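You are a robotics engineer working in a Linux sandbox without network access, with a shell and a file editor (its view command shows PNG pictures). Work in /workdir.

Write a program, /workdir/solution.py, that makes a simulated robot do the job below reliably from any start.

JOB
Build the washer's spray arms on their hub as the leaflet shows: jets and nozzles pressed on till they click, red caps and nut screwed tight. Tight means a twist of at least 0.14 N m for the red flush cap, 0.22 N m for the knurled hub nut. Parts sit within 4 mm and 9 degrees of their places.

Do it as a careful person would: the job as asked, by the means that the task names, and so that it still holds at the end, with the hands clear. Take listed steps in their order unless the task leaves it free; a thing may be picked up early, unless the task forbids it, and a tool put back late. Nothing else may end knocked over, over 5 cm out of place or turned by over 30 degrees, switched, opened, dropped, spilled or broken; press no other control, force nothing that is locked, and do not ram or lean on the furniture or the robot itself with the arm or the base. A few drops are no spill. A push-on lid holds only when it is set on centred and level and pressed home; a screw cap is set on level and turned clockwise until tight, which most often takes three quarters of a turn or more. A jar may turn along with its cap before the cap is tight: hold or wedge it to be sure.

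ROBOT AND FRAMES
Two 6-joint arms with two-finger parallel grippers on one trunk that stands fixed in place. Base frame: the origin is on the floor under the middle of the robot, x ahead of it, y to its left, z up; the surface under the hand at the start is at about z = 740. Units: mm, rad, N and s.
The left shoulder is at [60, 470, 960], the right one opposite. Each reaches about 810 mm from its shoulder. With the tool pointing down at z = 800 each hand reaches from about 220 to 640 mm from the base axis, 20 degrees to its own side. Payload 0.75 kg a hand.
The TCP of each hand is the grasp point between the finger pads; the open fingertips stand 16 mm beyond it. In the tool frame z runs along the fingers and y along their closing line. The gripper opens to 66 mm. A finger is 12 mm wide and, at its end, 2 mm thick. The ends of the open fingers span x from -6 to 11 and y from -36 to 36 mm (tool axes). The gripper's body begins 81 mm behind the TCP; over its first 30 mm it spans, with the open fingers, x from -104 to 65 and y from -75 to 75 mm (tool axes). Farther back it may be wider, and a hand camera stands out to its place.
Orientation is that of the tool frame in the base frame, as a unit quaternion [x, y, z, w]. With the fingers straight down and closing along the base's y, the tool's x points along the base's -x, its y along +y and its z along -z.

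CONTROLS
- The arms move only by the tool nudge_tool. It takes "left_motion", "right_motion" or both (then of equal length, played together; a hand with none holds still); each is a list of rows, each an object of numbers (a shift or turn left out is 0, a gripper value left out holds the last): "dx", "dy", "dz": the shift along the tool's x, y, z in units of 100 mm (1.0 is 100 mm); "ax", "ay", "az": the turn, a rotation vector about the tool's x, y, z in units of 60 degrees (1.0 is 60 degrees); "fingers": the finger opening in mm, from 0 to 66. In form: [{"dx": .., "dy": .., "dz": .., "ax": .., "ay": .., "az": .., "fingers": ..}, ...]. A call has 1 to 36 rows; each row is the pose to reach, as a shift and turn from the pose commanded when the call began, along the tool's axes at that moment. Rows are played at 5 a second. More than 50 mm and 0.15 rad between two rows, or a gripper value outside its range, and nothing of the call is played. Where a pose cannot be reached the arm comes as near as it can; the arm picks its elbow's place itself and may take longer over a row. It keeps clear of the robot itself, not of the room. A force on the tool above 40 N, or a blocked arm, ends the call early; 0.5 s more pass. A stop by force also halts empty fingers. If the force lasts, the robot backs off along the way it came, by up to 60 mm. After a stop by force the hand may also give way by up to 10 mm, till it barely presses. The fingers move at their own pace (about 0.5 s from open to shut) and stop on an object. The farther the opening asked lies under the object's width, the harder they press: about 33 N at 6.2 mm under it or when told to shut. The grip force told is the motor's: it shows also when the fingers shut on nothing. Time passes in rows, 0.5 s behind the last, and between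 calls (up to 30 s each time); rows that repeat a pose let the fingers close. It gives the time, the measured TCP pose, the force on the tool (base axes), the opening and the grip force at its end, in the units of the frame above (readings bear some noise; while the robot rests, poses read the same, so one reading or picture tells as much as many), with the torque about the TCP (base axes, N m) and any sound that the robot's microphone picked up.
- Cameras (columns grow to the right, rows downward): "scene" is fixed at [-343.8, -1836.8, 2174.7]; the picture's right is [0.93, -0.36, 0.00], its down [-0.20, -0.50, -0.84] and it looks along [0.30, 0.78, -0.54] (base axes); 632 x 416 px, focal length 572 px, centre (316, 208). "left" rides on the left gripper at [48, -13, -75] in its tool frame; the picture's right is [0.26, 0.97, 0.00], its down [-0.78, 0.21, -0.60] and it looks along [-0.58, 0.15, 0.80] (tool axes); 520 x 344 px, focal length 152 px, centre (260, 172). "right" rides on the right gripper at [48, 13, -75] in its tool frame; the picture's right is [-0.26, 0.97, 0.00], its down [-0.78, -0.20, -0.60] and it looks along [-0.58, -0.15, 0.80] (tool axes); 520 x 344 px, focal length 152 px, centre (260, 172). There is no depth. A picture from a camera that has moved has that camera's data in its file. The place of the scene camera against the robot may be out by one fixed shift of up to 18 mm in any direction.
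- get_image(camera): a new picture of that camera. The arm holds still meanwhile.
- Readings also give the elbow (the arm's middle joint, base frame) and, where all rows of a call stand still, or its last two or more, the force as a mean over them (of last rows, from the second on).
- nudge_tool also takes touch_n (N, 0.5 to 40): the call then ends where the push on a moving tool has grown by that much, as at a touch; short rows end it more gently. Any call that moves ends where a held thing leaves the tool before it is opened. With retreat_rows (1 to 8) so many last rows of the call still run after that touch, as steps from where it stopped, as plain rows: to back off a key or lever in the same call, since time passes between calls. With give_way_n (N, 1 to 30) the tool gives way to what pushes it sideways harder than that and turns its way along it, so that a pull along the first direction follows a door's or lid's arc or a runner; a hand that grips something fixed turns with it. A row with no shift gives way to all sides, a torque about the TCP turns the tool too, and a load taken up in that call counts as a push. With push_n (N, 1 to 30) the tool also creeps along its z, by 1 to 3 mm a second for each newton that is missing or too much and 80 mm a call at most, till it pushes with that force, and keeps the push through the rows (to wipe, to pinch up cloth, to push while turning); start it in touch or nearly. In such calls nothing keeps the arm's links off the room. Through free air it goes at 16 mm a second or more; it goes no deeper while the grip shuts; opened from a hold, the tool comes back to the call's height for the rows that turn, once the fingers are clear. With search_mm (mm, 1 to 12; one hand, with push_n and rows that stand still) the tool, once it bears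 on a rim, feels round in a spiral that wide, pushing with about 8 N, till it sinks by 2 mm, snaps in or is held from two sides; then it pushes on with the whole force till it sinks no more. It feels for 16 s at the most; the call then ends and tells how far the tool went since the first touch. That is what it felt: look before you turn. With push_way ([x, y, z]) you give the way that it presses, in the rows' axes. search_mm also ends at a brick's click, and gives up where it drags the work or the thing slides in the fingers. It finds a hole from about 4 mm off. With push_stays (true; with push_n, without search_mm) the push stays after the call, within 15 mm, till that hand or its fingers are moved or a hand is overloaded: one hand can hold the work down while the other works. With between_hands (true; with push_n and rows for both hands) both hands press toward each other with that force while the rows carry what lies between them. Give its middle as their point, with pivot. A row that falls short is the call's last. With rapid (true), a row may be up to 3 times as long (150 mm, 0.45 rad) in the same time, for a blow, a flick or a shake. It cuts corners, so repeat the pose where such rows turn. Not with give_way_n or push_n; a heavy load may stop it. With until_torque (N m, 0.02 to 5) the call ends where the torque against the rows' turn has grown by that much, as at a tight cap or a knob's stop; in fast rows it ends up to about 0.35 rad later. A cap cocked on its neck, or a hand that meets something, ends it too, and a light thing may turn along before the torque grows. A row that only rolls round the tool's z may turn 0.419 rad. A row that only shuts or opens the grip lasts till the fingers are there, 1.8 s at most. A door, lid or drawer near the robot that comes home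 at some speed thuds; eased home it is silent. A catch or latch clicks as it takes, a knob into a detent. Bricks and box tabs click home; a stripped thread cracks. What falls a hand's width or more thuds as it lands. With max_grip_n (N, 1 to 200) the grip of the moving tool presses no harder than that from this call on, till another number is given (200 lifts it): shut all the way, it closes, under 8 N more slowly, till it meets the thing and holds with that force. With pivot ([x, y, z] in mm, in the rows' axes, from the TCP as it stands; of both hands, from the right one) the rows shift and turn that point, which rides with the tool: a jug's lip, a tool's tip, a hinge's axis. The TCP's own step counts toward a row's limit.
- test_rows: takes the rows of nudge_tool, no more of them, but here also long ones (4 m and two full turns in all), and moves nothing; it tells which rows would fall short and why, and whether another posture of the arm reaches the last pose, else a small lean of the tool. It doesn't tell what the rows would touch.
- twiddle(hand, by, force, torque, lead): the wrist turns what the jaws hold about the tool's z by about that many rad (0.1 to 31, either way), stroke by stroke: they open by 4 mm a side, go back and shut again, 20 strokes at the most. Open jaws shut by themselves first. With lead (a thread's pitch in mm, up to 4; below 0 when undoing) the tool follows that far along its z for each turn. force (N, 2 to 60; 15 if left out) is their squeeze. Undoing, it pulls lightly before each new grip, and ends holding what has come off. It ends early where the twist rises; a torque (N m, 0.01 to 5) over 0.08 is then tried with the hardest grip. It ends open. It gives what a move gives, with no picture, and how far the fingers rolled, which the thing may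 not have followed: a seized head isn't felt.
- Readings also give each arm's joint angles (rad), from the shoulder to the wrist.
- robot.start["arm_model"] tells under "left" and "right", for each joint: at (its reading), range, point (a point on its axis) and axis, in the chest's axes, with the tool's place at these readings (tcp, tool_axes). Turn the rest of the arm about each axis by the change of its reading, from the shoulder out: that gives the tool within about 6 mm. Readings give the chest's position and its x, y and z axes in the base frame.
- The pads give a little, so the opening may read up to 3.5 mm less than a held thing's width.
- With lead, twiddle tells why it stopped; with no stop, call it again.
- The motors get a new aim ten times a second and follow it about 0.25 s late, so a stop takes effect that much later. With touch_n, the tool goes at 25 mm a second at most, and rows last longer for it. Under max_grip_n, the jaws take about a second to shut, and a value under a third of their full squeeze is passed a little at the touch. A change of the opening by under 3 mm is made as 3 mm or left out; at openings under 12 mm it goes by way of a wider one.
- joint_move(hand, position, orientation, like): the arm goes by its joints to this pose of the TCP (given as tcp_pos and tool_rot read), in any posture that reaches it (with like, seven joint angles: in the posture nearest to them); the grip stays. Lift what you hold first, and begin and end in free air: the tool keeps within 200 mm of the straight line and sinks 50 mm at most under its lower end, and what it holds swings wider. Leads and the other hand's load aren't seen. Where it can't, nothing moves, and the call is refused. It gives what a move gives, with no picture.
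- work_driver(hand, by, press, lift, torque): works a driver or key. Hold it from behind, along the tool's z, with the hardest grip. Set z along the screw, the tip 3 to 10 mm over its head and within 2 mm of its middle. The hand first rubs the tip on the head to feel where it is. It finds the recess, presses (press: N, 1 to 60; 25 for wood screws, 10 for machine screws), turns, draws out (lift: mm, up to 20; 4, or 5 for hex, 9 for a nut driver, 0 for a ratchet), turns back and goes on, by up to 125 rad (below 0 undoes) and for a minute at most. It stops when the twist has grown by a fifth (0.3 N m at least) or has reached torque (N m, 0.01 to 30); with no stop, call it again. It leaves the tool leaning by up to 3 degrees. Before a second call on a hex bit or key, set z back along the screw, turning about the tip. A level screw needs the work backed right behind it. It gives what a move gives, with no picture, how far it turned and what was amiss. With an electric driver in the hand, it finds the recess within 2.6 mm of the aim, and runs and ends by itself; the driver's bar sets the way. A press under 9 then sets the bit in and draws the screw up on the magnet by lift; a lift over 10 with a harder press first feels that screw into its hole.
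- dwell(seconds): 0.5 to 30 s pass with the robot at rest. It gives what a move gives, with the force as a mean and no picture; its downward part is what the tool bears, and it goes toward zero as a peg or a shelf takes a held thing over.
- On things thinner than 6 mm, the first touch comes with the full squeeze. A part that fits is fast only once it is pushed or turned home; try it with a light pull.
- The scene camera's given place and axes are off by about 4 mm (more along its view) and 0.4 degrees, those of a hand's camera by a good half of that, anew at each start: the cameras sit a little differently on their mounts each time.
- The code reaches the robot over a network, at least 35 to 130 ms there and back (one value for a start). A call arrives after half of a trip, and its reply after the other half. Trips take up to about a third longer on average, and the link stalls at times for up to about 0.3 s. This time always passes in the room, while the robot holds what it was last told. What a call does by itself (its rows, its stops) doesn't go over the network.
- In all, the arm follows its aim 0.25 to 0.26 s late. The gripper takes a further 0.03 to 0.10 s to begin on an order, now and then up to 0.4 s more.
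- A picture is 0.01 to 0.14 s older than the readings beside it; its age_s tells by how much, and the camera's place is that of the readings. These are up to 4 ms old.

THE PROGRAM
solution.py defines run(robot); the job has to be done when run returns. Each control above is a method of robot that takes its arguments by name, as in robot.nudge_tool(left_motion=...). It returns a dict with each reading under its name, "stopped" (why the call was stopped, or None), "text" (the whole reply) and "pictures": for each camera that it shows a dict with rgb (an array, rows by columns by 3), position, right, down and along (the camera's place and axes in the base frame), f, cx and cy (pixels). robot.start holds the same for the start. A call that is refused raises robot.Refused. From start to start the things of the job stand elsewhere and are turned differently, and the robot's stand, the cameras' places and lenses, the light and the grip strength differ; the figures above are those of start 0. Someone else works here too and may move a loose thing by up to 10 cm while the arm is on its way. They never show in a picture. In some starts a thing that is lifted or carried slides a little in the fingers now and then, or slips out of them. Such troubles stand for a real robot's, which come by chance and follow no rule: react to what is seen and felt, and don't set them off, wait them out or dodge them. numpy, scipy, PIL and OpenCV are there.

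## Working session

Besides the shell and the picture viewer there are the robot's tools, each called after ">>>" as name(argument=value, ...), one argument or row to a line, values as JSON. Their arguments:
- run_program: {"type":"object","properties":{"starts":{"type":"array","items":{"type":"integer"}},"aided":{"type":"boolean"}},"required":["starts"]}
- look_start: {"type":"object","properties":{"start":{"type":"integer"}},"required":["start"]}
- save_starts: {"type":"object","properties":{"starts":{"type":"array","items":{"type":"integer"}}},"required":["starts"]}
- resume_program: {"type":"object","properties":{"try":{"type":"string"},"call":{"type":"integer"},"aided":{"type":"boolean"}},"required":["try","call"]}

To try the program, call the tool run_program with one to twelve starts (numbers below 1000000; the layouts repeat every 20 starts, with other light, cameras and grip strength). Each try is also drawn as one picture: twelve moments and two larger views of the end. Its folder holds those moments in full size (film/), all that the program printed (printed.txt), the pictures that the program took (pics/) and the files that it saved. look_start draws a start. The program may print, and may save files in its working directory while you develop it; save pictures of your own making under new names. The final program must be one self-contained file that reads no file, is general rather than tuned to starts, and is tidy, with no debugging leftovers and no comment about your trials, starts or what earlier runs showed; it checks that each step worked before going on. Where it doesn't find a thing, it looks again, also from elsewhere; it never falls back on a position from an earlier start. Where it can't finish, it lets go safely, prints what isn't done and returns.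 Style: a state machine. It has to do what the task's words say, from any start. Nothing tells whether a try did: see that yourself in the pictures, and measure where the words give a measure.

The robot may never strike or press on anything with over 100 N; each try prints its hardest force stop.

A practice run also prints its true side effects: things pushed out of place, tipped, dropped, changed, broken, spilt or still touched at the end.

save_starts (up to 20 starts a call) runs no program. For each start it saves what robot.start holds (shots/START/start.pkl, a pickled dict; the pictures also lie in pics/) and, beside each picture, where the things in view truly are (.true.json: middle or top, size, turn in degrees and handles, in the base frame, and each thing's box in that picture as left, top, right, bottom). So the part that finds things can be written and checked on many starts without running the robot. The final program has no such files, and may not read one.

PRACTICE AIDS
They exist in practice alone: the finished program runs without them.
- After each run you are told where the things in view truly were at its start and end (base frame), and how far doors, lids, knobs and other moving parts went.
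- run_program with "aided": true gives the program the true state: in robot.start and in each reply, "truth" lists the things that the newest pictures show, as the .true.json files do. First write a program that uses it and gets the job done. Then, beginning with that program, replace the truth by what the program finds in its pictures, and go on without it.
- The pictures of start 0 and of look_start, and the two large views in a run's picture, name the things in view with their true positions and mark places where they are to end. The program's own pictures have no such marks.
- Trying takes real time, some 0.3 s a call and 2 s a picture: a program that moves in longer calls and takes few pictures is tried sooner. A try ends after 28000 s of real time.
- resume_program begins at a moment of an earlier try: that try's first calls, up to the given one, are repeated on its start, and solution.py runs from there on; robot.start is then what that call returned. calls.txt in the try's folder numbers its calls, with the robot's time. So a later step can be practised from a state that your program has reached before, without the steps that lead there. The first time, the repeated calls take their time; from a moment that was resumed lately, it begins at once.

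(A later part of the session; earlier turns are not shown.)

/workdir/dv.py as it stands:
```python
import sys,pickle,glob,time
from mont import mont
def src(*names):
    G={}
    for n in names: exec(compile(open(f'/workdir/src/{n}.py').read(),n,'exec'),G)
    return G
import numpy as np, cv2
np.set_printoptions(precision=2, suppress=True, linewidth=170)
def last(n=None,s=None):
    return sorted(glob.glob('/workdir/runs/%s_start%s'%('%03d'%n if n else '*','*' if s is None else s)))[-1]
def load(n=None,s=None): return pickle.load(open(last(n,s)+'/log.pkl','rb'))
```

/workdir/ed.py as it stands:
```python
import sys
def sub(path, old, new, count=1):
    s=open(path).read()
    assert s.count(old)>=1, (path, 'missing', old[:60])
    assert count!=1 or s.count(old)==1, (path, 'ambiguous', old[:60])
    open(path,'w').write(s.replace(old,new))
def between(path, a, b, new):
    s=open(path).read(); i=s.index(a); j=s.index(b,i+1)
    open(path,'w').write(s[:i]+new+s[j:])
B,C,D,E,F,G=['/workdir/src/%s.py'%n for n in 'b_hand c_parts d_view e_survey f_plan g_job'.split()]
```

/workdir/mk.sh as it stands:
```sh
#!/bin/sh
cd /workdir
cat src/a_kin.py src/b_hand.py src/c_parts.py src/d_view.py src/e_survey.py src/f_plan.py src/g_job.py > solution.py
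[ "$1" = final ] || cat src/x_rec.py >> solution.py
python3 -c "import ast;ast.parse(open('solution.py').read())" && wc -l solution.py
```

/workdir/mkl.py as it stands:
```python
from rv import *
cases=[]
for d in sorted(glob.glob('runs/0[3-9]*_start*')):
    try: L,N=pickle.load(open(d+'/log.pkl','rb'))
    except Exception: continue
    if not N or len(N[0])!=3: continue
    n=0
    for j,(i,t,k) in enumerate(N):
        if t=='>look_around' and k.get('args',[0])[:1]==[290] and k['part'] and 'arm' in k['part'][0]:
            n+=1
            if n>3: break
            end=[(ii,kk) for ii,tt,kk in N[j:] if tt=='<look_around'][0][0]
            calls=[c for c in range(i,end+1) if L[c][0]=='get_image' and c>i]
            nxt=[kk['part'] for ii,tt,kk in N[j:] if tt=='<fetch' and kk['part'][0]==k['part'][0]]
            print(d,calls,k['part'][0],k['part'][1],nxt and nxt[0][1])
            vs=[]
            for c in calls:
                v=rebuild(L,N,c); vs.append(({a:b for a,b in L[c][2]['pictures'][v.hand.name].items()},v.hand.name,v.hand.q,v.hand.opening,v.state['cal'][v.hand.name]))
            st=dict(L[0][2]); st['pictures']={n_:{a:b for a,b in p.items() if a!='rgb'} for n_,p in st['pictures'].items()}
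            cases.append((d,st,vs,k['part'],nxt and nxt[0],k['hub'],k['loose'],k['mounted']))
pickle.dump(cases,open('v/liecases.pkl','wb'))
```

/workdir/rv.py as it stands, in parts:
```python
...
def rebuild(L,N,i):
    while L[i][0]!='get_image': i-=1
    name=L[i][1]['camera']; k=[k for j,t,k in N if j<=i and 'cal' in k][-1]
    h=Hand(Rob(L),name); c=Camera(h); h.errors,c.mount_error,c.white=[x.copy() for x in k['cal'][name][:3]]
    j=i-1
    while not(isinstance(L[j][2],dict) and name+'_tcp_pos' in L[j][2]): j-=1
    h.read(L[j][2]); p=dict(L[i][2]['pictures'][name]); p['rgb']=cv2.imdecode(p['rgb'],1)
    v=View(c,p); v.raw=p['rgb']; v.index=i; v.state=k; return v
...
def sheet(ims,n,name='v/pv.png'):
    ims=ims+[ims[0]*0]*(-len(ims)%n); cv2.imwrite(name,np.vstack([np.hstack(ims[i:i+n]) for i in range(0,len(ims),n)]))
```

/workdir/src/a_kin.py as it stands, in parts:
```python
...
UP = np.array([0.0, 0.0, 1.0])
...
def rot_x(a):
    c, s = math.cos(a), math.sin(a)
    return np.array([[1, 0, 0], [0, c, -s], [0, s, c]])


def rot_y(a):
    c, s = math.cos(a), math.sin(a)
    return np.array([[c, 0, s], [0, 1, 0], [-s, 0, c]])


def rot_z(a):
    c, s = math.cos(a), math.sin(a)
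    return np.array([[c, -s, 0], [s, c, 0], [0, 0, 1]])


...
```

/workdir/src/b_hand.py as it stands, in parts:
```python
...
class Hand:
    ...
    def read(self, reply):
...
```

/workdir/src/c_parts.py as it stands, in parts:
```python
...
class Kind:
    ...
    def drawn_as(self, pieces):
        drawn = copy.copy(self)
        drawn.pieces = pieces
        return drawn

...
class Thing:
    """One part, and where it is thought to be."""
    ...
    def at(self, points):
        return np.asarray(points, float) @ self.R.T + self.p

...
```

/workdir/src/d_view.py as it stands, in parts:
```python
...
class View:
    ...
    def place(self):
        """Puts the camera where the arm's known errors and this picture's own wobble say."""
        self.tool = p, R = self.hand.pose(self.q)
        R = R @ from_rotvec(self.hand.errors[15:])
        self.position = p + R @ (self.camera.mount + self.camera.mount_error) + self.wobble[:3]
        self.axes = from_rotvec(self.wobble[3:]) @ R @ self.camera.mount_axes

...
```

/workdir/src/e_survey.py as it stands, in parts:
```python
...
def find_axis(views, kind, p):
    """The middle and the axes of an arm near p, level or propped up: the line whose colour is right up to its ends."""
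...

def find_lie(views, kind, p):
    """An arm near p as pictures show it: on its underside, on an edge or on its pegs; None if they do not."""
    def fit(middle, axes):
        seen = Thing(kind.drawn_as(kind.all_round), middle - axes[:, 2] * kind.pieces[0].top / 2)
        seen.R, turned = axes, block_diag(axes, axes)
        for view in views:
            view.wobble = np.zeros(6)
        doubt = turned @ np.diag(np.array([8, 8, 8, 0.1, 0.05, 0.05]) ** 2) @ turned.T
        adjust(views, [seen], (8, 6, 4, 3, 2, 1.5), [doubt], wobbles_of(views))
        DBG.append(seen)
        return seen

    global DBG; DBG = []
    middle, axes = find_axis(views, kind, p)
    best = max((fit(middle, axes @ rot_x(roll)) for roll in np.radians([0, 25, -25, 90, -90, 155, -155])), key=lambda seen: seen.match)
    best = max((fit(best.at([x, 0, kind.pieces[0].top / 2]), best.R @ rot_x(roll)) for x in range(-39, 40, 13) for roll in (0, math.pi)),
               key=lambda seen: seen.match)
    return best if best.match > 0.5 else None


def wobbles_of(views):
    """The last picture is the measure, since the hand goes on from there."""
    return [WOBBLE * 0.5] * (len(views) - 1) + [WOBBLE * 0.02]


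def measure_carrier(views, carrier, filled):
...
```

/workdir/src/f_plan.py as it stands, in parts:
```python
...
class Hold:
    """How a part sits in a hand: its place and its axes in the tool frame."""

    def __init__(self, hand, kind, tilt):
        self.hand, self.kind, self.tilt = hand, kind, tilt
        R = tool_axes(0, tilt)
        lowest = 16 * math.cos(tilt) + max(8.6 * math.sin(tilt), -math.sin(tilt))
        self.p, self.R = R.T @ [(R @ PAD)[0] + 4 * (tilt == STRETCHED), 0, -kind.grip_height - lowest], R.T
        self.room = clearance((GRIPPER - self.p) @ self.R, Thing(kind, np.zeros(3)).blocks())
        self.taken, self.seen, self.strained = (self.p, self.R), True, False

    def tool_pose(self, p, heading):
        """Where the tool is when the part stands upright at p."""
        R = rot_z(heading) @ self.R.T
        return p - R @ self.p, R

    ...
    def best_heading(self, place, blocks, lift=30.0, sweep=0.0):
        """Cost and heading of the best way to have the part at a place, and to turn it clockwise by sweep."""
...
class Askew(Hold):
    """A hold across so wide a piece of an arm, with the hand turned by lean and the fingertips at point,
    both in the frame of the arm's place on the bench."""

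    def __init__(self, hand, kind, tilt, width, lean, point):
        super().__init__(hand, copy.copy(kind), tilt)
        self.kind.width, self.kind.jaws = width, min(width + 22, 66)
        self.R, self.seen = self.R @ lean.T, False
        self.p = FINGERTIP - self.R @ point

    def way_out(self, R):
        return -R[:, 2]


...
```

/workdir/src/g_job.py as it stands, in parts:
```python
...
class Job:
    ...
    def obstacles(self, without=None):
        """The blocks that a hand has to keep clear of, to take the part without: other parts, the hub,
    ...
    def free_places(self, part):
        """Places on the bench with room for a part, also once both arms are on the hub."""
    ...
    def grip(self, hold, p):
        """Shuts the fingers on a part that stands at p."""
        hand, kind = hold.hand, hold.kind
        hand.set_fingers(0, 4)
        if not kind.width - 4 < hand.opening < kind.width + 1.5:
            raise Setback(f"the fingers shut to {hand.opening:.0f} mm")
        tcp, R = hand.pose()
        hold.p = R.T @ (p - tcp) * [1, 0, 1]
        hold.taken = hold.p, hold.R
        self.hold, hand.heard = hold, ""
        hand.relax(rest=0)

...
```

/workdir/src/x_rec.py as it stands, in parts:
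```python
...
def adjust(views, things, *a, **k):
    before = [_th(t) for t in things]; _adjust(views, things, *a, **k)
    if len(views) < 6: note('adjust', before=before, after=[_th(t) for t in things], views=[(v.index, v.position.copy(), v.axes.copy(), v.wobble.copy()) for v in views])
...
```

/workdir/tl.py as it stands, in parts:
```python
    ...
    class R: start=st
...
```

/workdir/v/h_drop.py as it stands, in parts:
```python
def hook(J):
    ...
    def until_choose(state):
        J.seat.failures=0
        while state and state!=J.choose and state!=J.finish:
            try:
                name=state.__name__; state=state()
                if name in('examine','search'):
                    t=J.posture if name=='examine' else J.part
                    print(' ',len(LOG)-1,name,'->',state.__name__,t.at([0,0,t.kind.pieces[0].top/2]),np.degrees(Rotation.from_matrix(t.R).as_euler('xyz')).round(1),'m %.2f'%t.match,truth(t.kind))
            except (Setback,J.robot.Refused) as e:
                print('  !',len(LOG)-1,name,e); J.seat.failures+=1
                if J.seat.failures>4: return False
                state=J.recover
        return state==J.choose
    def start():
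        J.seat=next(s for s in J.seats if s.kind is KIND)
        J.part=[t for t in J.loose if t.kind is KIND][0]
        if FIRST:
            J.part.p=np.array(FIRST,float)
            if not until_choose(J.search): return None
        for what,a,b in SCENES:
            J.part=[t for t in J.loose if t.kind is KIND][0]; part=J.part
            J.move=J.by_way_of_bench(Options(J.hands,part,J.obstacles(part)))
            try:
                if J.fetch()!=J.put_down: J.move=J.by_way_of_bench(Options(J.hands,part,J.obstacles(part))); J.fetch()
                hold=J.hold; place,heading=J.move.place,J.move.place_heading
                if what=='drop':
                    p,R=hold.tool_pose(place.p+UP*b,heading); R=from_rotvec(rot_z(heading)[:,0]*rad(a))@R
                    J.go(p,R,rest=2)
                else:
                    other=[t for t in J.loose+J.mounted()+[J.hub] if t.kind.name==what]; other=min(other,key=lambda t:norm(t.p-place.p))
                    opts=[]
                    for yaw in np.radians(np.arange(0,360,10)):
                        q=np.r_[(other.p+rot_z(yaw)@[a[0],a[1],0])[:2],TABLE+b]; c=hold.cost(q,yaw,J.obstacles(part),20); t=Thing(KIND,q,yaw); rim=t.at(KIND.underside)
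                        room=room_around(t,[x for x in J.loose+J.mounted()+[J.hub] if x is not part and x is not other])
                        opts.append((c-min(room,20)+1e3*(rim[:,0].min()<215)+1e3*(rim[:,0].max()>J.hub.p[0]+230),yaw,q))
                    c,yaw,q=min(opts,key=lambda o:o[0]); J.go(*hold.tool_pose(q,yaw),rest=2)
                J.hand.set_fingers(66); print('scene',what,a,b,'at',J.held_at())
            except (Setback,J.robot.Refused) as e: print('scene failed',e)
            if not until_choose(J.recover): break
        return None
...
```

>>> resume_program(
  try="045_start61",
  call=150,
  aided=true,
)

```text
start 61: the program crashed; ended at 311 s after 2 calls; force stops 0; side effects: none; picture: runs/046_start61/film.png
truly, at the start (base frame, mm): grey wash arm middle [437.0, 306.0, 756.0], turned -1.0 degrees; black rinse arm middle [460.0, -231.0, 752.0], turned -14.0 degrees; green spacer middle [306.0, -10.0, 753.0], turned 120.0 degrees; white thrust ring middle [601.0, -19.0, 744.0], turned -166.0 degrees; white thrust ring middle [269.0, 162.0, 744.0], turned 145.0 degrees; blue jet middle [365.0, 196.0, 749.0], turned -1.0 degrees; blue jet middle [360.0, 399.0, 749.0], turned -67.0 degrees; blue jet middle [302.0, 429.0, 749.0], turned 138.0 degrees; red flush cap middle [603.0, 376.0, 748.0], turned -114.0 degrees; red flush cap middle [407.0, 506.0, 748.0], turned -67.0 degrees; yellow nozzle middle [285.0, -174.0, 748.0], turned -11.0 degrees; yellow nozzle middle [404.0, -343.0, 748.0], turned 163.0 degrees; yellow nozzle middle [290.0, -429.0, 748.0], turned 55.0 degrees; yellow nozzle middle [631.0, -134.0, 748.0], turned 4.0 degrees; yellow nozzle middle [437.0, 146.0, 748.0], turned 141.0 degrees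; yellow nozzle middle [511.0, 45.0, 748.0], turned -99.0 degrees
truly, at the end (base frame, mm): grey wash arm middle [461.0, 289.0, 766.0], turned 28.0 degrees; black rinse arm middle [460.0, -231.0, 752.0], turned -14.0 degrees; green spacer middle [306.0, -10.0, 753.0], turned 120.0 degrees; white thrust ring middle [601.0, -19.0, 744.0], turned -166.0 degrees; white thrust ring middle [421.0, 50.0, 774.0], turned 151.0 degrees; blue jet middle [522.0, 157.0, 749.0], turned -106.0 degrees; blue jet middle [365.0, 196.0, 749.0], turned -1.0 degrees; blue jet middle [360.0, 399.0, 749.0], turned -67.0 degrees; blue jet middle [302.0, 429.0, 749.0], turned 138.0 degrees; red flush cap middle [594.0, 393.0, 748.0], turned -118.0 degrees; red flush cap middle [407.0, 506.0, 748.0], turned -67.0 degrees; yellow nozzle middle [285.0, -174.0, 748.0], turned -11.0 degrees; yellow nozzle middle [404.0, -343.0, 748.0], turned 163.0 degrees; yellow nozzle middle [290.0, -429.0, 748.0], turned 55.0 degrees; yellow nozzle middle [234.0, 10.0, 748.0], turned 12.0 degrees; yellow nozzle middle [511.0, 45.0, 748.0], turned -99.0 degrees
Traceback (most recent call last):
  File "solution.py", line 2099, in run
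    try: _run(Recorder(robot))
         ~~~~^^^^^^^^^^^^^^^^^
  File "solution.py", line 2116, in _run
    J.run()
    ~~~~~^^
  File "solution.py", line 1301, in run
    state = state()
  File "solution.py", line 2141, in start
    J.part=[t for t in J.loose if t.kind is KIND][0]
           ~~~~~~~~~~~~~~~~~~~~~~~~~~~~~~~~~~~~~~^^^
IndexError: list index out of range
```

```bash
cd /workdir && python3 - <<'E'
from ed import *
sub('v/h_drop.py','''        J.part=[t for t in J.loose if t.kind is KIND][0]
        if FIRST:
            J.part.p=np.array(FIRST,float)
''','''        if FIRST:
            J.loose=[t for t in J.loose if t.kind is not KIND]; J.part=Thing(KIND,FIRST)
''')
E
(echo "SEED=0; KIND=WASH_ARM; FIRST=[473,268,740]; SCENES=[('drop',50,90),('drop',-60,110),('blue jet',(100,0),50),('red cap',(10,16),45),('drop',70,120)]"; cat v/h_drop.py) > v/h.py; python3 mkres.py 45 61 @150 v/h.py
```

```text
2100 solution.py
resume try=045_start61 call=150
```

>>> resume_program(
  try="045_start61",
  call=150,
  aided=true,
)

```text
start 61: the program ran to its end; ended at 563 s after 126 calls; force stops 0; side effects: wash arm is still touched; picture: runs/047_start61/film.png
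truly, at the start (base frame, mm): grey wash arm middle [437.0, 306.0, 756.0], turned -1.0 degrees; black rinse arm middle [460.0, -231.0, 752.0], turned -14.0 degrees; green spacer middle [306.0, -10.0, 753.0], turned 120.0 degrees; white thrust ring middle [601.0, -19.0, 744.0], turned -166.0 degrees; white thrust ring middle [269.0, 162.0, 744.0], turned 145.0 degrees; blue jet middle [365.0, 196.0, 749.0], turned -1.0 degrees; blue jet middle [360.0, 399.0, 749.0], turned -67.0 degrees; blue jet middle [302.0, 429.0, 749.0], turned 138.0 degrees; red flush cap middle [603.0, 376.0, 748.0], turned -114.0 degrees; red flush cap middle [407.0, 506.0, 748.0], turned -67.0 degrees; yellow nozzle middle [285.0, -174.0, 748.0], turned -11.0 degrees; yellow nozzle middle [404.0, -343.0, 748.0], turned 163.0 degrees; yellow nozzle middle [290.0, -429.0, 748.0], turned 55.0 degrees; yellow nozzle middle [631.0, -134.0, 748.0], turned 4.0 degrees; yellow nozzle middle [437.0, 146.0, 748.0], turned 141.0 degrees; yellow nozzle middle [511.0, 45.0, 748.0], turned -99.0 degrees
truly, at the end (base frame, mm): grey wash arm middle [464.0, 371.0, 757.0], turned -30.0 degrees; black rinse arm middle [460.0, -231.0, 752.0], turned -14.0 degrees; green spacer middle [306.0, -10.0, 753.0], turned 120.0 degrees; white thrust ring middle [601.0, -19.0, 744.0], turned -166.0 degrees; white thrust ring middle [421.0, 50.0, 774.0], turned 151.0 degrees; blue jet middle [489.0, 92.0, 749.0], turned -64.0 degrees; blue jet middle [365.0, 196.0, 749.0], turned -1.0 degrees; blue jet middle [301.0, 518.0, 749.0], turned -172.0 degrees; red flush cap middle [592.0, 395.0, 748.0], turned -120.0 degrees; red flush cap middle [407.0, 506.0, 748.0], turned -67.0 degrees; yellow nozzle middle [285.0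, -174.0, 748.0], turned -11.0 degrees; yellow nozzle middle [404.0, -343.0, 748.0], turned 163.0 degrees; yellow nozzle middle [290.0, -429.0, 748.0], turned 55.0 degrees; knurled hub nut middle [307.0, 94.0, 748.0], turned -5.0 degrees; red clip middle [350.0, -565.0, 752.0], turned -90.0 degrees; blue stacking post middle [420.0, -570.0, 775.0], turned -90.0 degrees
  8 search -> examine [459.73 292.57 752.  ] [ 0.   0.  28.1] m 0.00 {'centre': [461.0, 289.0, 766.0], 'yaw': 28.0, 'tilt': 90, 'foot_top_z': [737.0, 795.0]}
  14 examine -> turn_up [458.68 296.22 764.26] [91.2 -1.6 28.1] m 0.80 {'centre': [461.0, 289.0, 766.0], 'yaw': 28.0, 'tilt': 90, 'foot_top_z': [737.0, 795.0]}
  35 examine -> choose [375.87 291.56 752.47] [ 0.3 -0.3 14.3] m 0.86 {'centre': [376.0, 288.0, 756.0], 'yaw': 14.0, 'tilt': 0, 'foot_top_z': [740.0, 773.0]}
scene failed stopped in row 4 (left hand): the held thing left the tool
  55 search -> choose [371.72 292.8  752.  ] [ 0.  -0.   8.5] m 0.89 {'centre': [371.0, 291.0, 756.0], 'yaw': 8.0, 'tilt': 0, 'foot_top_z': [740.0, 773.0]}
scene drop -60 110 at [399.   277.34 860.37]
  81 examine -> turn_up [446.26 355.34 760.47] [-157.    -0.1  -28.3] m 0.72 {'centre': [447.0, 354.0, 757.0], 'yaw': -28.0, 'tilt': 157, 'foot_top_z': [732.0, 783.0]}
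  ! 86 turn_up the fingers shut to 28 mm
  95 search -> examine [448.18 356.62 752.  ] [  0.   0. -29.] m 0.00 {'centre': [447.0, 353.0, 757.0], 'yaw': -29.0, 'tilt': 157, 'foot_top_z': [732.0, 783.0]}
  101 examine -> turn_up [447.3  354.72 759.76] [-155.8    0.   -29.1] m 0.74 {'centre': [447.0, 353.0, 757.0], 'yaw': -29.0, 'tilt': 157, 'foot_top_z': [732.0, 783.0]}
  ! 106 turn_up the fingers shut to 28 mm
  115 search -> examine [449.27 354.77 752.  ] [  0.    0.  150.6] m 0.00 {'centre': [448.0, 353.0, 757.0], 'yaw': -29.0, 'tilt': 157, 'foot_top_z': [732.0, 783.0]}
  121 examine -> turn_up [448.28 353.44 760.03] [149.1   0.  -29.4] m 0.61 {'centre': [448.0, 353.0, 757.0], 'yaw': -29.0, 'tilt': 157, 'foot_top_z': [732.0, 783.0]}
  ! 126 turn_up the fingers shut to 0 mm
Not done: wash arm, blue jet, blue jet, blue jet, blue jet, red cap, red cap, green spacer, rinse arm, yellow nozzle, yellow nozzle, yellow nozzle, yellow nozzle, yellow nozzle, yellow nozzle, white ring, hub nut
```

```bash
cd /workdir && python3 - <<'E'
from ed import *
between(E,'def find_lie(','def wobbles_of(','''def find_lie(views, kind, p):
    """An arm near p as pictures show it: on its underside, on an edge or on its pegs; None if they do not."""
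    def fit(middle, axes):
        seen = Thing(kind.drawn_as(kind.all_round), middle - axes[:, 2] * half)
        seen.R, turned = axes, block_diag(axes, axes)
        for view in views:
            view.wobble = np.zeros(6)
        doubt = turned @ np.diag(np.array([8, 8, 8, 0.1, 0.05, 0.05]) ** 2) @ turned.T
        adjust(views, [seen], (8, 6, 4, 3, 2, 1.5), [doubt], wobbles_of(views))
        DBG.append(seen)
        return seen

    global DBG; DBG = []
    half = kind.pieces[0].top / 2
    middle, axes = find_axis(views, kind, p)
    for reach in (39, 13):
        tries = [fit(middle, axes @ rot_x(roll)) for roll in np.radians([0, 25, -25, 90, -90, 155, -155])]
        best = max(tries, key=lambda seen: seen.match)
        tries += [fit(best.at([x, 0, half]), best.R @ rot_x(roll)) for x in range(-reach, reach + 1, 13) for roll in (0, math.pi)]
        best = max(tries, key=lambda seen: seen.match)
        middle, axes = best.at([0, 0, half]), rot_z(best.yaw) @ rot_y(-best.R[2, 0])
    return best if best.match > 0.55 else None


''')
sub(F,'''    """How a part sits in a hand: its place and its axes in the tool frame."""

''','''    """How a part sits in a hand: its place and its axes in the tool frame."""
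    slack = 1.5         # mm by which the shut fingers may stay wider than the part

''')
sub(F,'''    both in the frame of the arm's place on the bench."""

''','''    both in the frame of the arm's place on the bench."""
    slack = 10.0

''')
sub(G,"< kind.width + 1.5:","< kind.width + hold.slack:")
s=open('mkl.py').read()
s=s.replace("if n>3: break","if n>3 and '045' in d: break").replace("            print(d,calls","            tr=[x for x in L[calls[-1]][2].get('truth',[]) if k['part'][0] in x['name']]\n            if tr: nxt=[(0,(tr[0]['centre'],tr[0]['tilt']))]\n            0 and print(d,calls")
open('mkl.py','w').write(s)
E
python3 mkl.py; python3 tl.py 5 6 7 8 9 10 11 12 13 14 15 16 17
```

```text
5 runs/045_start61 wash arm axis [469.24 299.21 768.4 ] [25.48  0.01] true [] 2.0s
  roll   91 pitch  -1.3 yaw   28.0 [459.49 296.45 764.21] m 0.72 
  roll  -90 pitch  -1.2 yaw   27.9 [460.77 296.28 762.28] m 0.63 
6 runs/045_start61 wash arm axis [469.64 294.98 768.71] [28.62  0.08] true [] 1.9s
  roll   92 pitch  -1.7 yaw   28.2 [457.27 297.11 767.94] m 0.69 <
  roll  -88 pitch  -0.6 yaw   27.7 [457.83 292.97 754.59] m 0.64 
7 runs/045_start61 wash arm axis [504.37 321.58 740.89] [26.47  0.03] true [] 2.0s
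  roll   91 pitch  -1.7 yaw   28.1 [457.67 296.36 765.11] m 0.76 <
  roll  -90 pitch  -1.7 yaw   28.0 [456.4  294.96 763.35] m 0.65 
8 runs/047_start61 wash arm axis [469.53 299.16 768.08] [29.89  0.37] true ([461.0, 289.0, 766.0], 90) 1.8s
  roll   91 pitch  -1.5 yaw   28.1 [457.77 296.54 765.23] m 0.79 <
  roll  -90 pitch  -1.2 yaw   27.9 [455.42 293.46 760.56] m 0.65 
9 runs/047_start61 wash arm axis [474.21 297.5  768.76] [27.38  1.41] true ([461.0, 289.0, 766.0], 90) 1.9s
  roll   91 pitch  -1.6 yaw   28.1 [458.74 296.17 764.2 ] m 0.80 <
  roll  -89 pitch  -1.3 yaw   28.0 [459.82 296.03 762.78] m 0.65 
10 runs/047_start61 wash arm axis [381.19 302.16 752.87] [13.47 -0.03] true ([376.0, 288.0, 756.0], 0) 2.0s
  roll    0 pitch  -0.3 yaw   14.3 [375.97 291.41 752.42] m 0.87 
  roll -178 pitch   0.0 yaw   14.3 [377.77 291.15 750.65] m 0.74 
11 runs/047_start61 wash arm axis [381.71 302.4  750.32] [5.8  0.09] true ([371.0, 291.0, 756.0], 0) 1.8s
  roll   -0 pitch  -0.3 yaw    8.6 [371.32 294.03 752.36] m 0.84 
  roll  178 pitch  -0.1 yaw    8.5 [375.36 292.78 747.41] m 0.72 
12 runs/047_start61 wash arm axis [456.38 348.92 755.93] [-32.61  -0.1 ] true ([447.0, 354.0, 757.0], 157) 1.7s
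  roll -157 pitch  -0.2 yaw  -28.3 [446.43 355.17 760.78] m 0.72 
  roll   23 pitch  -0.2 yaw  -28.4 [446.23 355.27 760.61] m 0.71 
13 runs/047_start61 wash arm axis [445.89 342.81 753.9 ] [-31.02   0.01] true ([447.0, 353.0, 757.0], 157) 1.8s
  roll -156 pitch  -0.1 yaw  -29.0 [446.46 355.31 759.27] m 0.73 <
  roll   24 pitch  -0.1 yaw  -29.1 [446.82 354.94 759.01] m 0.68 
14 runs/047_start61 wash arm axis [449.54 341.75 753.1 ] [-30.93   0.05] true ([447.0, 353.0, 757.0], 157) 1.8s
  roll -155 pitch  -0.1 yaw  -29.0 [446.37 355.29 759.64] m 0.74 <
  roll   25 pitch  -0.1 yaw  -29.1 [446.98 354.82 759.5 ] m 0.69 
15 runs/047_start61 wash arm axis [449.37 361.67 765.59] [-29.24  -0.05] true ([448.0, 353.0, 757.0], 157) 1.9s
  roll -158 pitch  -0.0 yaw  -29.4 [448.2  353.72 759.67] m 0.71 <
  roll   22 pitch  -0.1 yaw  -29.4 [447.99 353.84 759.66] m 0.69 
16 runs/047_start61 wash arm axis [451.53 360.85 764.31] [-29.25   0.03] true ([448.0, 353.0, 757.0], 157) 2.0s
  roll -157 pitch  -0.2 yaw  -29.4 [447.49 354.05 759.61] m 0.71 <
  roll   23 pitch  -0.1 yaw  -29.4 [447.87 353.84 759.6 ] m 0.68 Traceback (most recent call last):
  File "/workdir/tl.py", line 15, in <module>
    d,st,vs,part,nxt,hub,loose,mounted=cases[n]; vs=views(st,vs); part=thing(part); kind=part.kind; t0=time.time()
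                                       ~~~~~^^^
IndexError: list index out of range
```

```bash
cd /workdir && python3 - <<'E'
from ed import *
sub(E,'''        tries += [fit(best.at([x, 0, half]), best.R @ rot_x(roll)) for x in range(-reach, reach + 1, 13) for roll in (0, math.pi)]
        best = max(tries, key=lambda seen: seen.match)
''','''        tries += [fit(best.at([x, 0, half]), best.R @ rot_x(roll)) for x in range(-reach, reach + 1, 13) for roll in (0, math.pi)]
        best = max(tries, key=lambda seen: seen.match - 0.02 * seen.R[2, 2])     # pegs underneath earn no match
''')
E
tail -3 runs/047_start61/calls.txt | cut -c1-150; (echo "SEED=0; KIND=WASH_ARM; FIRST=[447,353,740]; SCENES=[('blue jet',(100,0),50),('red cap',(10,16),45),('drop',70,120),('drop',45,90)]"; cat v/h_drop.py) > v/h.py; python3 mkres.py 47 61 @101 v/h.py
```

```text
274 559.7 s nudge_tool
275 561.0 s nudge_tool
276 562.6 s nudge_tool
2106 solution.py
resume try=047_start61 call=101
```

>>> resume_program(
  try="047_start61",
  call=251,
  aided=true,
)

```text
start 61: the program ran to its end; ended at 953 s after 225 calls; force stops 0; side effects: none; picture: runs/048_start61/film.png
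truly, at the start (base frame, mm): grey wash arm middle [437.0, 306.0, 756.0], turned -1.0 degrees; black rinse arm middle [460.0, -231.0, 752.0], turned -14.0 degrees; green spacer middle [306.0, -10.0, 753.0], turned 120.0 degrees; white thrust ring middle [601.0, -19.0, 744.0], turned -166.0 degrees; white thrust ring middle [269.0, 162.0, 744.0], turned 145.0 degrees; blue jet middle [365.0, 196.0, 749.0], turned -1.0 degrees; blue jet middle [360.0, 399.0, 749.0], turned -67.0 degrees; blue jet middle [302.0, 429.0, 749.0], turned 138.0 degrees; red flush cap middle [603.0, 376.0, 748.0], turned -114.0 degrees; red flush cap middle [407.0, 506.0, 748.0], turned -67.0 degrees; yellow nozzle middle [285.0, -174.0, 748.0], turned -11.0 degrees; yellow nozzle middle [404.0, -343.0, 748.0], turned 163.0 degrees; yellow nozzle middle [290.0, -429.0, 748.0], turned 55.0 degrees; yellow nozzle middle [631.0, -134.0, 748.0], turned 4.0 degrees; yellow nozzle middle [437.0, 146.0, 748.0], turned 141.0 degrees; yellow nozzle middle [511.0, 45.0, 748.0], turned -99.0 degrees
truly, at the end (base frame, mm): grey wash arm middle [339.0, 189.0, 756.0], turned -19.0 degrees; black rinse arm middle [460.0, -231.0, 752.0], turned -14.0 degrees; green spacer middle [306.0, -10.0, 753.0], turned 120.0 degrees; white thrust ring middle [601.0, -19.0, 744.0], turned -166.0 degrees; white thrust ring middle [421.0, 50.0, 774.0], turned 151.0 degrees; blue jet middle [535.0, -67.0, 749.0], turned 48.0 degrees; blue jet middle [337.0, 99.0, 749.0], turned -82.0 degrees; blue jet middle [376.0, 429.0, 749.0], turned -69.0 degrees; blue jet middle [320.0, 461.0, 749.0], turned 138.0 degrees; red flush cap middle [592.0, 395.0, 748.0], turned -120.0 degrees; red flush cap middle [407.0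, 506.0, 748.0], turned -67.0 degrees; yellow nozzle middle [285.0, -174.0, 748.0], turned -11.0 degrees; yellow nozzle middle [404.0, -343.0, 748.0], turned 163.0 degrees; yellow nozzle middle [290.0, -429.0, 748.0], turned 55.0 degrees; yellow nozzle middle [511.0, 45.0, 748.0], turned -99.0 degrees; knurled hub nut middle [307.0, 94.0, 748.0], turned -5.0 degrees
  ! 57 search it was not found again
  67 search -> examine [371.   217.48 752.  ] [  0.    0.  -26.1] m 0.00 {'centre': [369.0, 218.0, 757.0], 'yaw': -26.0, 'tilt': 157, 'foot_top_z': [732.0, 783.0]}
  73 examine -> turn_up [368.29 219.3  760.05] [-149.    -0.5  -26.5] m 0.66 {'centre': [369.0, 218.0, 757.0], 'yaw': -26.0, 'tilt': 157, 'foot_top_z': [732.0, 783.0]}
  94 examine -> choose [445.04 289.3  752.02] [  0.3  -0.3 -14.7] m 0.89 {'centre': [445.0, 285.0, 756.0], 'yaw': -15.0, 'tilt': 0, 'foot_top_z': [740.0, 773.0]}
scene blue jet (100, 0) 50 at [461.5  215.83 787.96]
  122 examine -> choose [459.09 221.89 750.99] [ 2.7 -0.3  0.3] m 0.86 {'centre': [458.0, 219.0, 756.0], 'yaw': 0.0, 'tilt': 0, 'foot_top_z': [740.0, 773.0]}
scene red cap (10, 16) 45 at [588.82 394.2  781.81]
  150 examine -> turn_up [587.6  396.25 769.29] [  -1.9   -0.5 -100.6] m 0.91 {'centre': [588.0, 392.0, 772.0], 'yaw': 80.0, 'tilt': 0, 'foot_top_z': [756.0, 789.0]}
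  171 examine -> choose [442.53 294.35 752.14] [  0.   -0.3 -14.4] m 0.85 {'centre': [443.0, 291.0, 756.0], 'yaw': -14.0, 'tilt': 0, 'foot_top_z': [740.0, 773.0]}
scene drop 70 120 at [418.96 307.74 873.79]
  197 examine -> choose [427.43 317.62 752.68] [ -0.6  -0.2 -31.4] m 0.87 {'centre': [427.0, 314.0, 756.0], 'yaw': -32.0, 'tilt': 0, 'foot_top_z': [740.0, 773.0]}
scene drop 45 90 at [417.69 303.91 836.88]
  225 examine -> choose [338.96 192.54 752.56] [  1.2  -0.2 -18.8] m 0.81 {'centre': [339.0, 189.0, 756.0], 'yaw': -19.0, 'tilt': 0, 'foot_top_z': [740.0, 773.0]}
Not done: wash arm, blue jet, blue jet, blue jet, blue jet, red cap, red cap, green spacer, rinse arm, yellow nozzle, yellow nozzle, yellow nozzle, yellow nozzle, yellow nozzle, yellow nozzle, white ring, hub nut
```

```bash
cd /workdir && (echo "SEED=0; KIND=RINSE_ARM; FIRST=None; SCENES=[('drop',60,110),('wash arm',(110,122),88),('drop',-50,80),('yellow nozzle',(60,3),24),('wash arm',(80,-122),100),('drop',70,130),('drop',-65,100),('wash arm',(20,122),88)]"; cat v/h_drop.py) > v/h.py; python3 mkres.py 45 64 9 v/h.py
```

```text
2106 solution.py
resume try=045_start64 call=658
```

>>> resume_program(
  try="045_start64",
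  call=658,
  aided=true,
)

```text
start 64: the program ran to its end; ended at 1596 s after 265 calls; force stops 0; side effects: rinse arm on the floor; picture: runs/049_start64/film.png
truly, at the start (base frame, mm): grey wash arm middle [470.0, 245.0, 756.0], turned 0.0 degrees; black rinse arm middle [480.0, -429.0, 752.0], turned -40.0 degrees; green spacer middle [478.0, -155.0, 753.0], turned 122.0 degrees; white thrust ring middle [358.0, -108.0, 744.0], turned -175.0 degrees; white thrust ring middle [277.0, 149.0, 744.0], turned 38.0 degrees; blue jet middle [367.0, 19.0, 749.0], turned -7.0 degrees; blue jet middle [423.0, 184.0, 749.0], turned -112.0 degrees; blue jet middle [473.0, 476.0, 749.0], turned -138.0 degrees; blue jet middle [359.0, -45.0, 749.0], turned 82.0 degrees; red flush cap middle [371.0, 402.0, 748.0], turned -99.0 degrees; red flush cap middle [628.0, 359.0, 748.0], turned -120.0 degrees; yellow nozzle middle [663.0, -67.0, 748.0], turned -17.0 degrees; yellow nozzle middle [514.0, -233.0, 748.0], turned -41.0 degrees; yellow nozzle middle [624.0, 71.0, 748.0], turned -60.0 degrees; yellow nozzle middle [372.0, -239.0, 748.0], turned -57.0 degrees; yellow nozzle middle [553.0, -264.0, 748.0], turned 104.0 degrees
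truly, at the end (base frame, mm): grey wash arm middle [470.0, 0.0, 795.0], turned -93.0 degrees; black rinse arm middle [352.0, 59.0, 12.0], turned 160.0 degrees; green spacer middle [469.0, 0.0, 816.0], turned 105.0 degrees; white thrust ring middle [277.0, 149.0, 744.0], turned 38.0 degrees; blue jet middle [473.0, 50.0, 812.0], turned 92.0 degrees; red flush cap middle [478.0, 153.0, 811.0], turned -128.0 degrees; yellow nozzle middle [624.0, 71.0, 748.0], turned -60.0 degrees; yellow nozzle middle [372.0, -239.0, 748.0], turned -57.0 degrees; knurled hub nut middle [494.0, 360.0, 748.0], turned -169.0 degrees; red clip middle [400.0, -615.0, 752.0], turned -90.0 degrees; blue stacking post middle [470.0, -620.0, 775.0], turned -90.0 degrees; green divider middle [465.0, -686.0, 776.0], turned 0.0 degrees; blue stacking post middle [540.0, -620.0, 775.0], turned -90.0 degrees; divider stand middle [465.0, -740.0, 753.0], turned -90.0 degrees
scene drop 60 110 at [ 269.33 -107.07  858.94]
  ! 30 examine the rinse arm is not seen clearly
  ! 88 search it was not found again
  ! 147 search it was not found again
  ! 206 search it was not found again
  ! 265 search it was not found again
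Not done: rinse arm, yellow nozzle, yellow nozzle, yellow nozzle, yellow nozzle, yellow nozzle, yellow nozzle, white ring, hub nut
```

```bash
cd /workdir && python3 - <<'E'
from ed import *
sub('v/h_drop.py',"""                    p,R=hold.tool_pose(place.p+UP*b,heading); R=""","""                    opts=[(hold.best_heading(q,J.obstacles(part)),q) for q in J.free_places(part) if q.p[0]>400]
                    (c,heading),place=min(opts,key=lambda o:o[0][0]-o[1].match/5)
                    p,R=hold.tool_pose(place.p+UP*b,heading); R=""")
sub('v/h_drop.py',"if J.seat.failures>4: return False","if J.seat.failures>2: return False")
E
(echo "SEED=0; KIND=RINSE_ARM; FIRST=None; SCENES=[('wash arm',(110,122),88),('yellow nozzle',(60,3),24),('wash arm',(80,-122),100),('drop',60,90),('drop',-50,70),('drop',70,110),('wash arm',(20,122),88)]"; cat v/h_drop.py) > v/h.py; python3 mkres.py 45 64 9 v/h.py
```

```text
2106 solution.py
resume try=045_start64 call=658
```

>>> resume_program(
  try="045_start64",
  call=658,
  aided=true,
)

```text
start 64: the program ran to its end; ended at 1336 s after 144 calls; force stops 0; side effects: none; picture: runs/050_start64/film.png
truly, at the start (base frame, mm): grey wash arm middle [470.0, 245.0, 756.0], turned 0.0 degrees; black rinse arm middle [480.0, -429.0, 752.0], turned -40.0 degrees; green spacer middle [478.0, -155.0, 753.0], turned 122.0 degrees; white thrust ring middle [358.0, -108.0, 744.0], turned -175.0 degrees; white thrust ring middle [277.0, 149.0, 744.0], turned 38.0 degrees; blue jet middle [367.0, 19.0, 749.0], turned -7.0 degrees; blue jet middle [423.0, 184.0, 749.0], turned -112.0 degrees; blue jet middle [473.0, 476.0, 749.0], turned -138.0 degrees; blue jet middle [359.0, -45.0, 749.0], turned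 82.0 degrees; red flush cap middle [371.0, 402.0, 748.0], turned -99.0 degrees; red flush cap middle [628.0, 359.0, 748.0], turned -120.0 degrees; yellow nozzle middle [663.0, -67.0, 748.0], turned -17.0 degrees; yellow nozzle middle [514.0, -233.0, 748.0], turned -41.0 degrees; yellow nozzle middle [624.0, 71.0, 748.0], turned -60.0 degrees; yellow nozzle middle [372.0, -239.0, 748.0], turned -57.0 degrees; yellow nozzle middle [553.0, -264.0, 748.0], turned 104.0 degrees
truly, at the end (base frame, mm): grey wash arm middle [470.0, 0.0, 795.0], turned -93.0 degrees; black rinse arm middle [518.0, -177.0, 752.0], turned -135.0 degrees; green spacer middle [470.0, 0.0, 816.0], turned 105.0 degrees; white thrust ring middle [277.0, 149.0, 744.0], turned 38.0 degrees; blue jet middle [467.0, -50.0, 812.0], turned -7.0 degrees; blue jet middle [465.0, -95.0, 812.0], turned -176.0 degrees; blue jet middle [475.0, 95.0, 812.0], turned 179.0 degrees; red flush cap middle [478.0, 153.0, 811.0], turned -128.0 degrees; red flush cap middle [462.0, -153.0, 811.0], turned 166.0 degrees; yellow nozzle middle [663.0, -67.0, 748.0], turned -17.0 degrees; yellow nozzle middle [514.0, -233.0, 748.0], turned -41.0 degrees; yellow nozzle middle [624.0, 71.0, 748.0], turned -60.0 degrees; yellow nozzle middle [372.0, -239.0, 748.0], turned -57.0 degrees; yellow nozzle middle [553.0, -264.0, 748.0], turned 104.0 degrees; yellow nozzle middle [636.0, -210.0, 748.0], turned -14.0 degrees; blue tray middle [460.0, 770.0, 755.0], turned -90.0 degrees
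scene wash arm (110, 122) 88 at [ 515.18 -153.06  828.19]
  ! 30 examine the rinse arm is not seen clearly
  39 search -> choose [ 514.24 -152.78  748.  ] [ 0.   0.  59.7] m 0.95 {'centre': [516.0, -157.0, 752.0], 'yaw': -121.0, 'tilt': 0, 'foot_top_z': [740.0, 764.0]}
scene failed the fingers shut to 46 mm
  56 search -> choose [ 515.1  -158.83  748.  ] [ 0.   0.  54.8] m 0.95 {'centre': [517.0, -162.0, 752.0], 'yaw': -125.0, 'tilt': 0, 'foot_top_z': [740.0, 764.0]}
scene failed the fingers shut to 45 mm
  74 search -> choose [ 515.08 -162.69  748.  ] [ 0.   0.  50.2] m 0.94 {'centre': [517.0, -166.0, 752.0], 'yaw': -130.0, 'tilt': 0, 'foot_top_z': [740.0, 764.0]}
scene failed the fingers shut to 45 mm
  91 search -> choose [ 513.31 -164.11  748.  ] [ 0.  0. 50.] m 0.94 {'centre': [515.0, -168.0, 752.0], 'yaw': -130.0, 'tilt': 0, 'foot_top_z': [740.0, 764.0]}
scene failed the fingers shut to 44 mm
  108 search -> choose [ 513.79 -168.43  748.  ] [ 0.   0.  47.2] m 0.94 {'centre': [516.0, -172.0, 752.0], 'yaw': -133.0, 'tilt': 0, 'foot_top_z': [740.0, 764.0]}
scene failed the fingers shut to 45 mm
  125 search -> choose [ 516.19 -171.31  748.  ] [ 0.   0.  46.9] m 0.95 {'centre': [518.0, -175.0, 752.0], 'yaw': -133.0, 'tilt': 0, 'foot_top_z': [740.0, 764.0]}
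scene failed the fingers shut to 44 mm
  144 search -> choose [ 515.83 -173.44  748.  ] [ 0.   0.  45.7] m 0.95 {'centre': [518.0, -177.0, 752.0], 'yaw': -135.0, 'tilt': 0, 'foot_top_z': [740.0, 764.0]}
Not done: rinse arm, yellow nozzle, yellow nozzle, yellow nozzle, yellow nozzle, yellow nozzle, yellow nozzle, white ring, hub nut
```

```bash
cd /workdir && python3 tr.py 050 64 39 50 -d -a | cut -c1-200; python3 - <<'E'
from rv import *
L,N=load(50,64)
idx=[i for i in range(24,50) if L[i][0]=='get_image']
print(idx)
ims=[cv2.imdecode(list(L[i][2]['pictures'].values())[0]['rgb'],1)[:,:,::-1].copy() for i in idx[:3]+idx[-3:]]
for im,i in zip(ims,idx[:3]+idx[-3:]): cv2.putText(im,str(i),(3,14),0,.5,(0,255,255),1)
sheet(ims,3)
E
```

```text
   39 adj rinse arm [514.2 -152.8 740.0] moved [4.9 8.4 0.0] [-0.0 0.0 1.7] m 0.95
39 1147s >fetch  r seat 9 rinse arm [514.2 -152.8 740.0] cost inf right tilt 0 pick 35 place [284.4 -357.2 740.0] 300
   40 drive r at [517.5 -153.6 840.6] miss [0.3 -2.9 2.6] [-0.1 -0.1 -0.1] F [1 0 2] T [-0.09 0.03 -0.06] op 58.0  
   41 adj rinse arm [514.3 -153.5 740.4] moved [0.1 0.8 0.4] [-0.0 0.0 -0.1] m 0.89
   42 drive r at [517.7 -151.5 797.6] miss [0.5 -0.0 0.3] [0.1 0.1 0.3] F [1 0 2] T [-0.02 0.09 0.03] op 58.0  
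   43 adj rinse arm [514.1 -153.2 740.8] moved [-0.2 0.3 0.4] [-0.0 0.0 0.0] m 0.87
   44 drive r at [522.4 -152.6 770.6] miss [5.4 -1.4 5.8] [0.5 -0.7 -0.4] F [2 -1 6] T [0.13 0.40 -0.01] op 57.6  
   45 drive r at [523.7 -154.0 764.4] miss [6.7 -2.8 4.6] [0.6 -0.7 -0.8] F [-2 -4 7] T [0.16 0.31 -0.07] op 57.6  
   46 drive r at [524.0 -154.1 763.5] miss [7.0 -2.9 3.8] [0.6 -0.3 -0.8] F [-3 -4 9] T [0.41 0.47 -0.04] op 57.6  
47 1165s !grip Setback('the fingers shut to 46 mm')
47 1165s !pick Setback('the fingers shut to 46 mm')
47 1165s !fetch Setback('the fingers shut to 46 mm')
47 1165s >recover  r seat 9
   48 drive r at [523.2 -153.2 763.1] miss [-0.1 -0.0 0.5] [-0.1 0.2 -0.0] F [-9 -6 2] T [0.12 -0.09 -0.05] op 45.4  
   50 drive r at [527.0 -155.6 853.8] miss [0.0 0.2 -3.4] [-0.2 0.3 0.0] F [0 -0 -3] T [0.00 -0.04 -0.02] op 58.3  
50 1169s >search  r seat 9
[26, 28, 30, 35, 37, 39, 41, 43]
```

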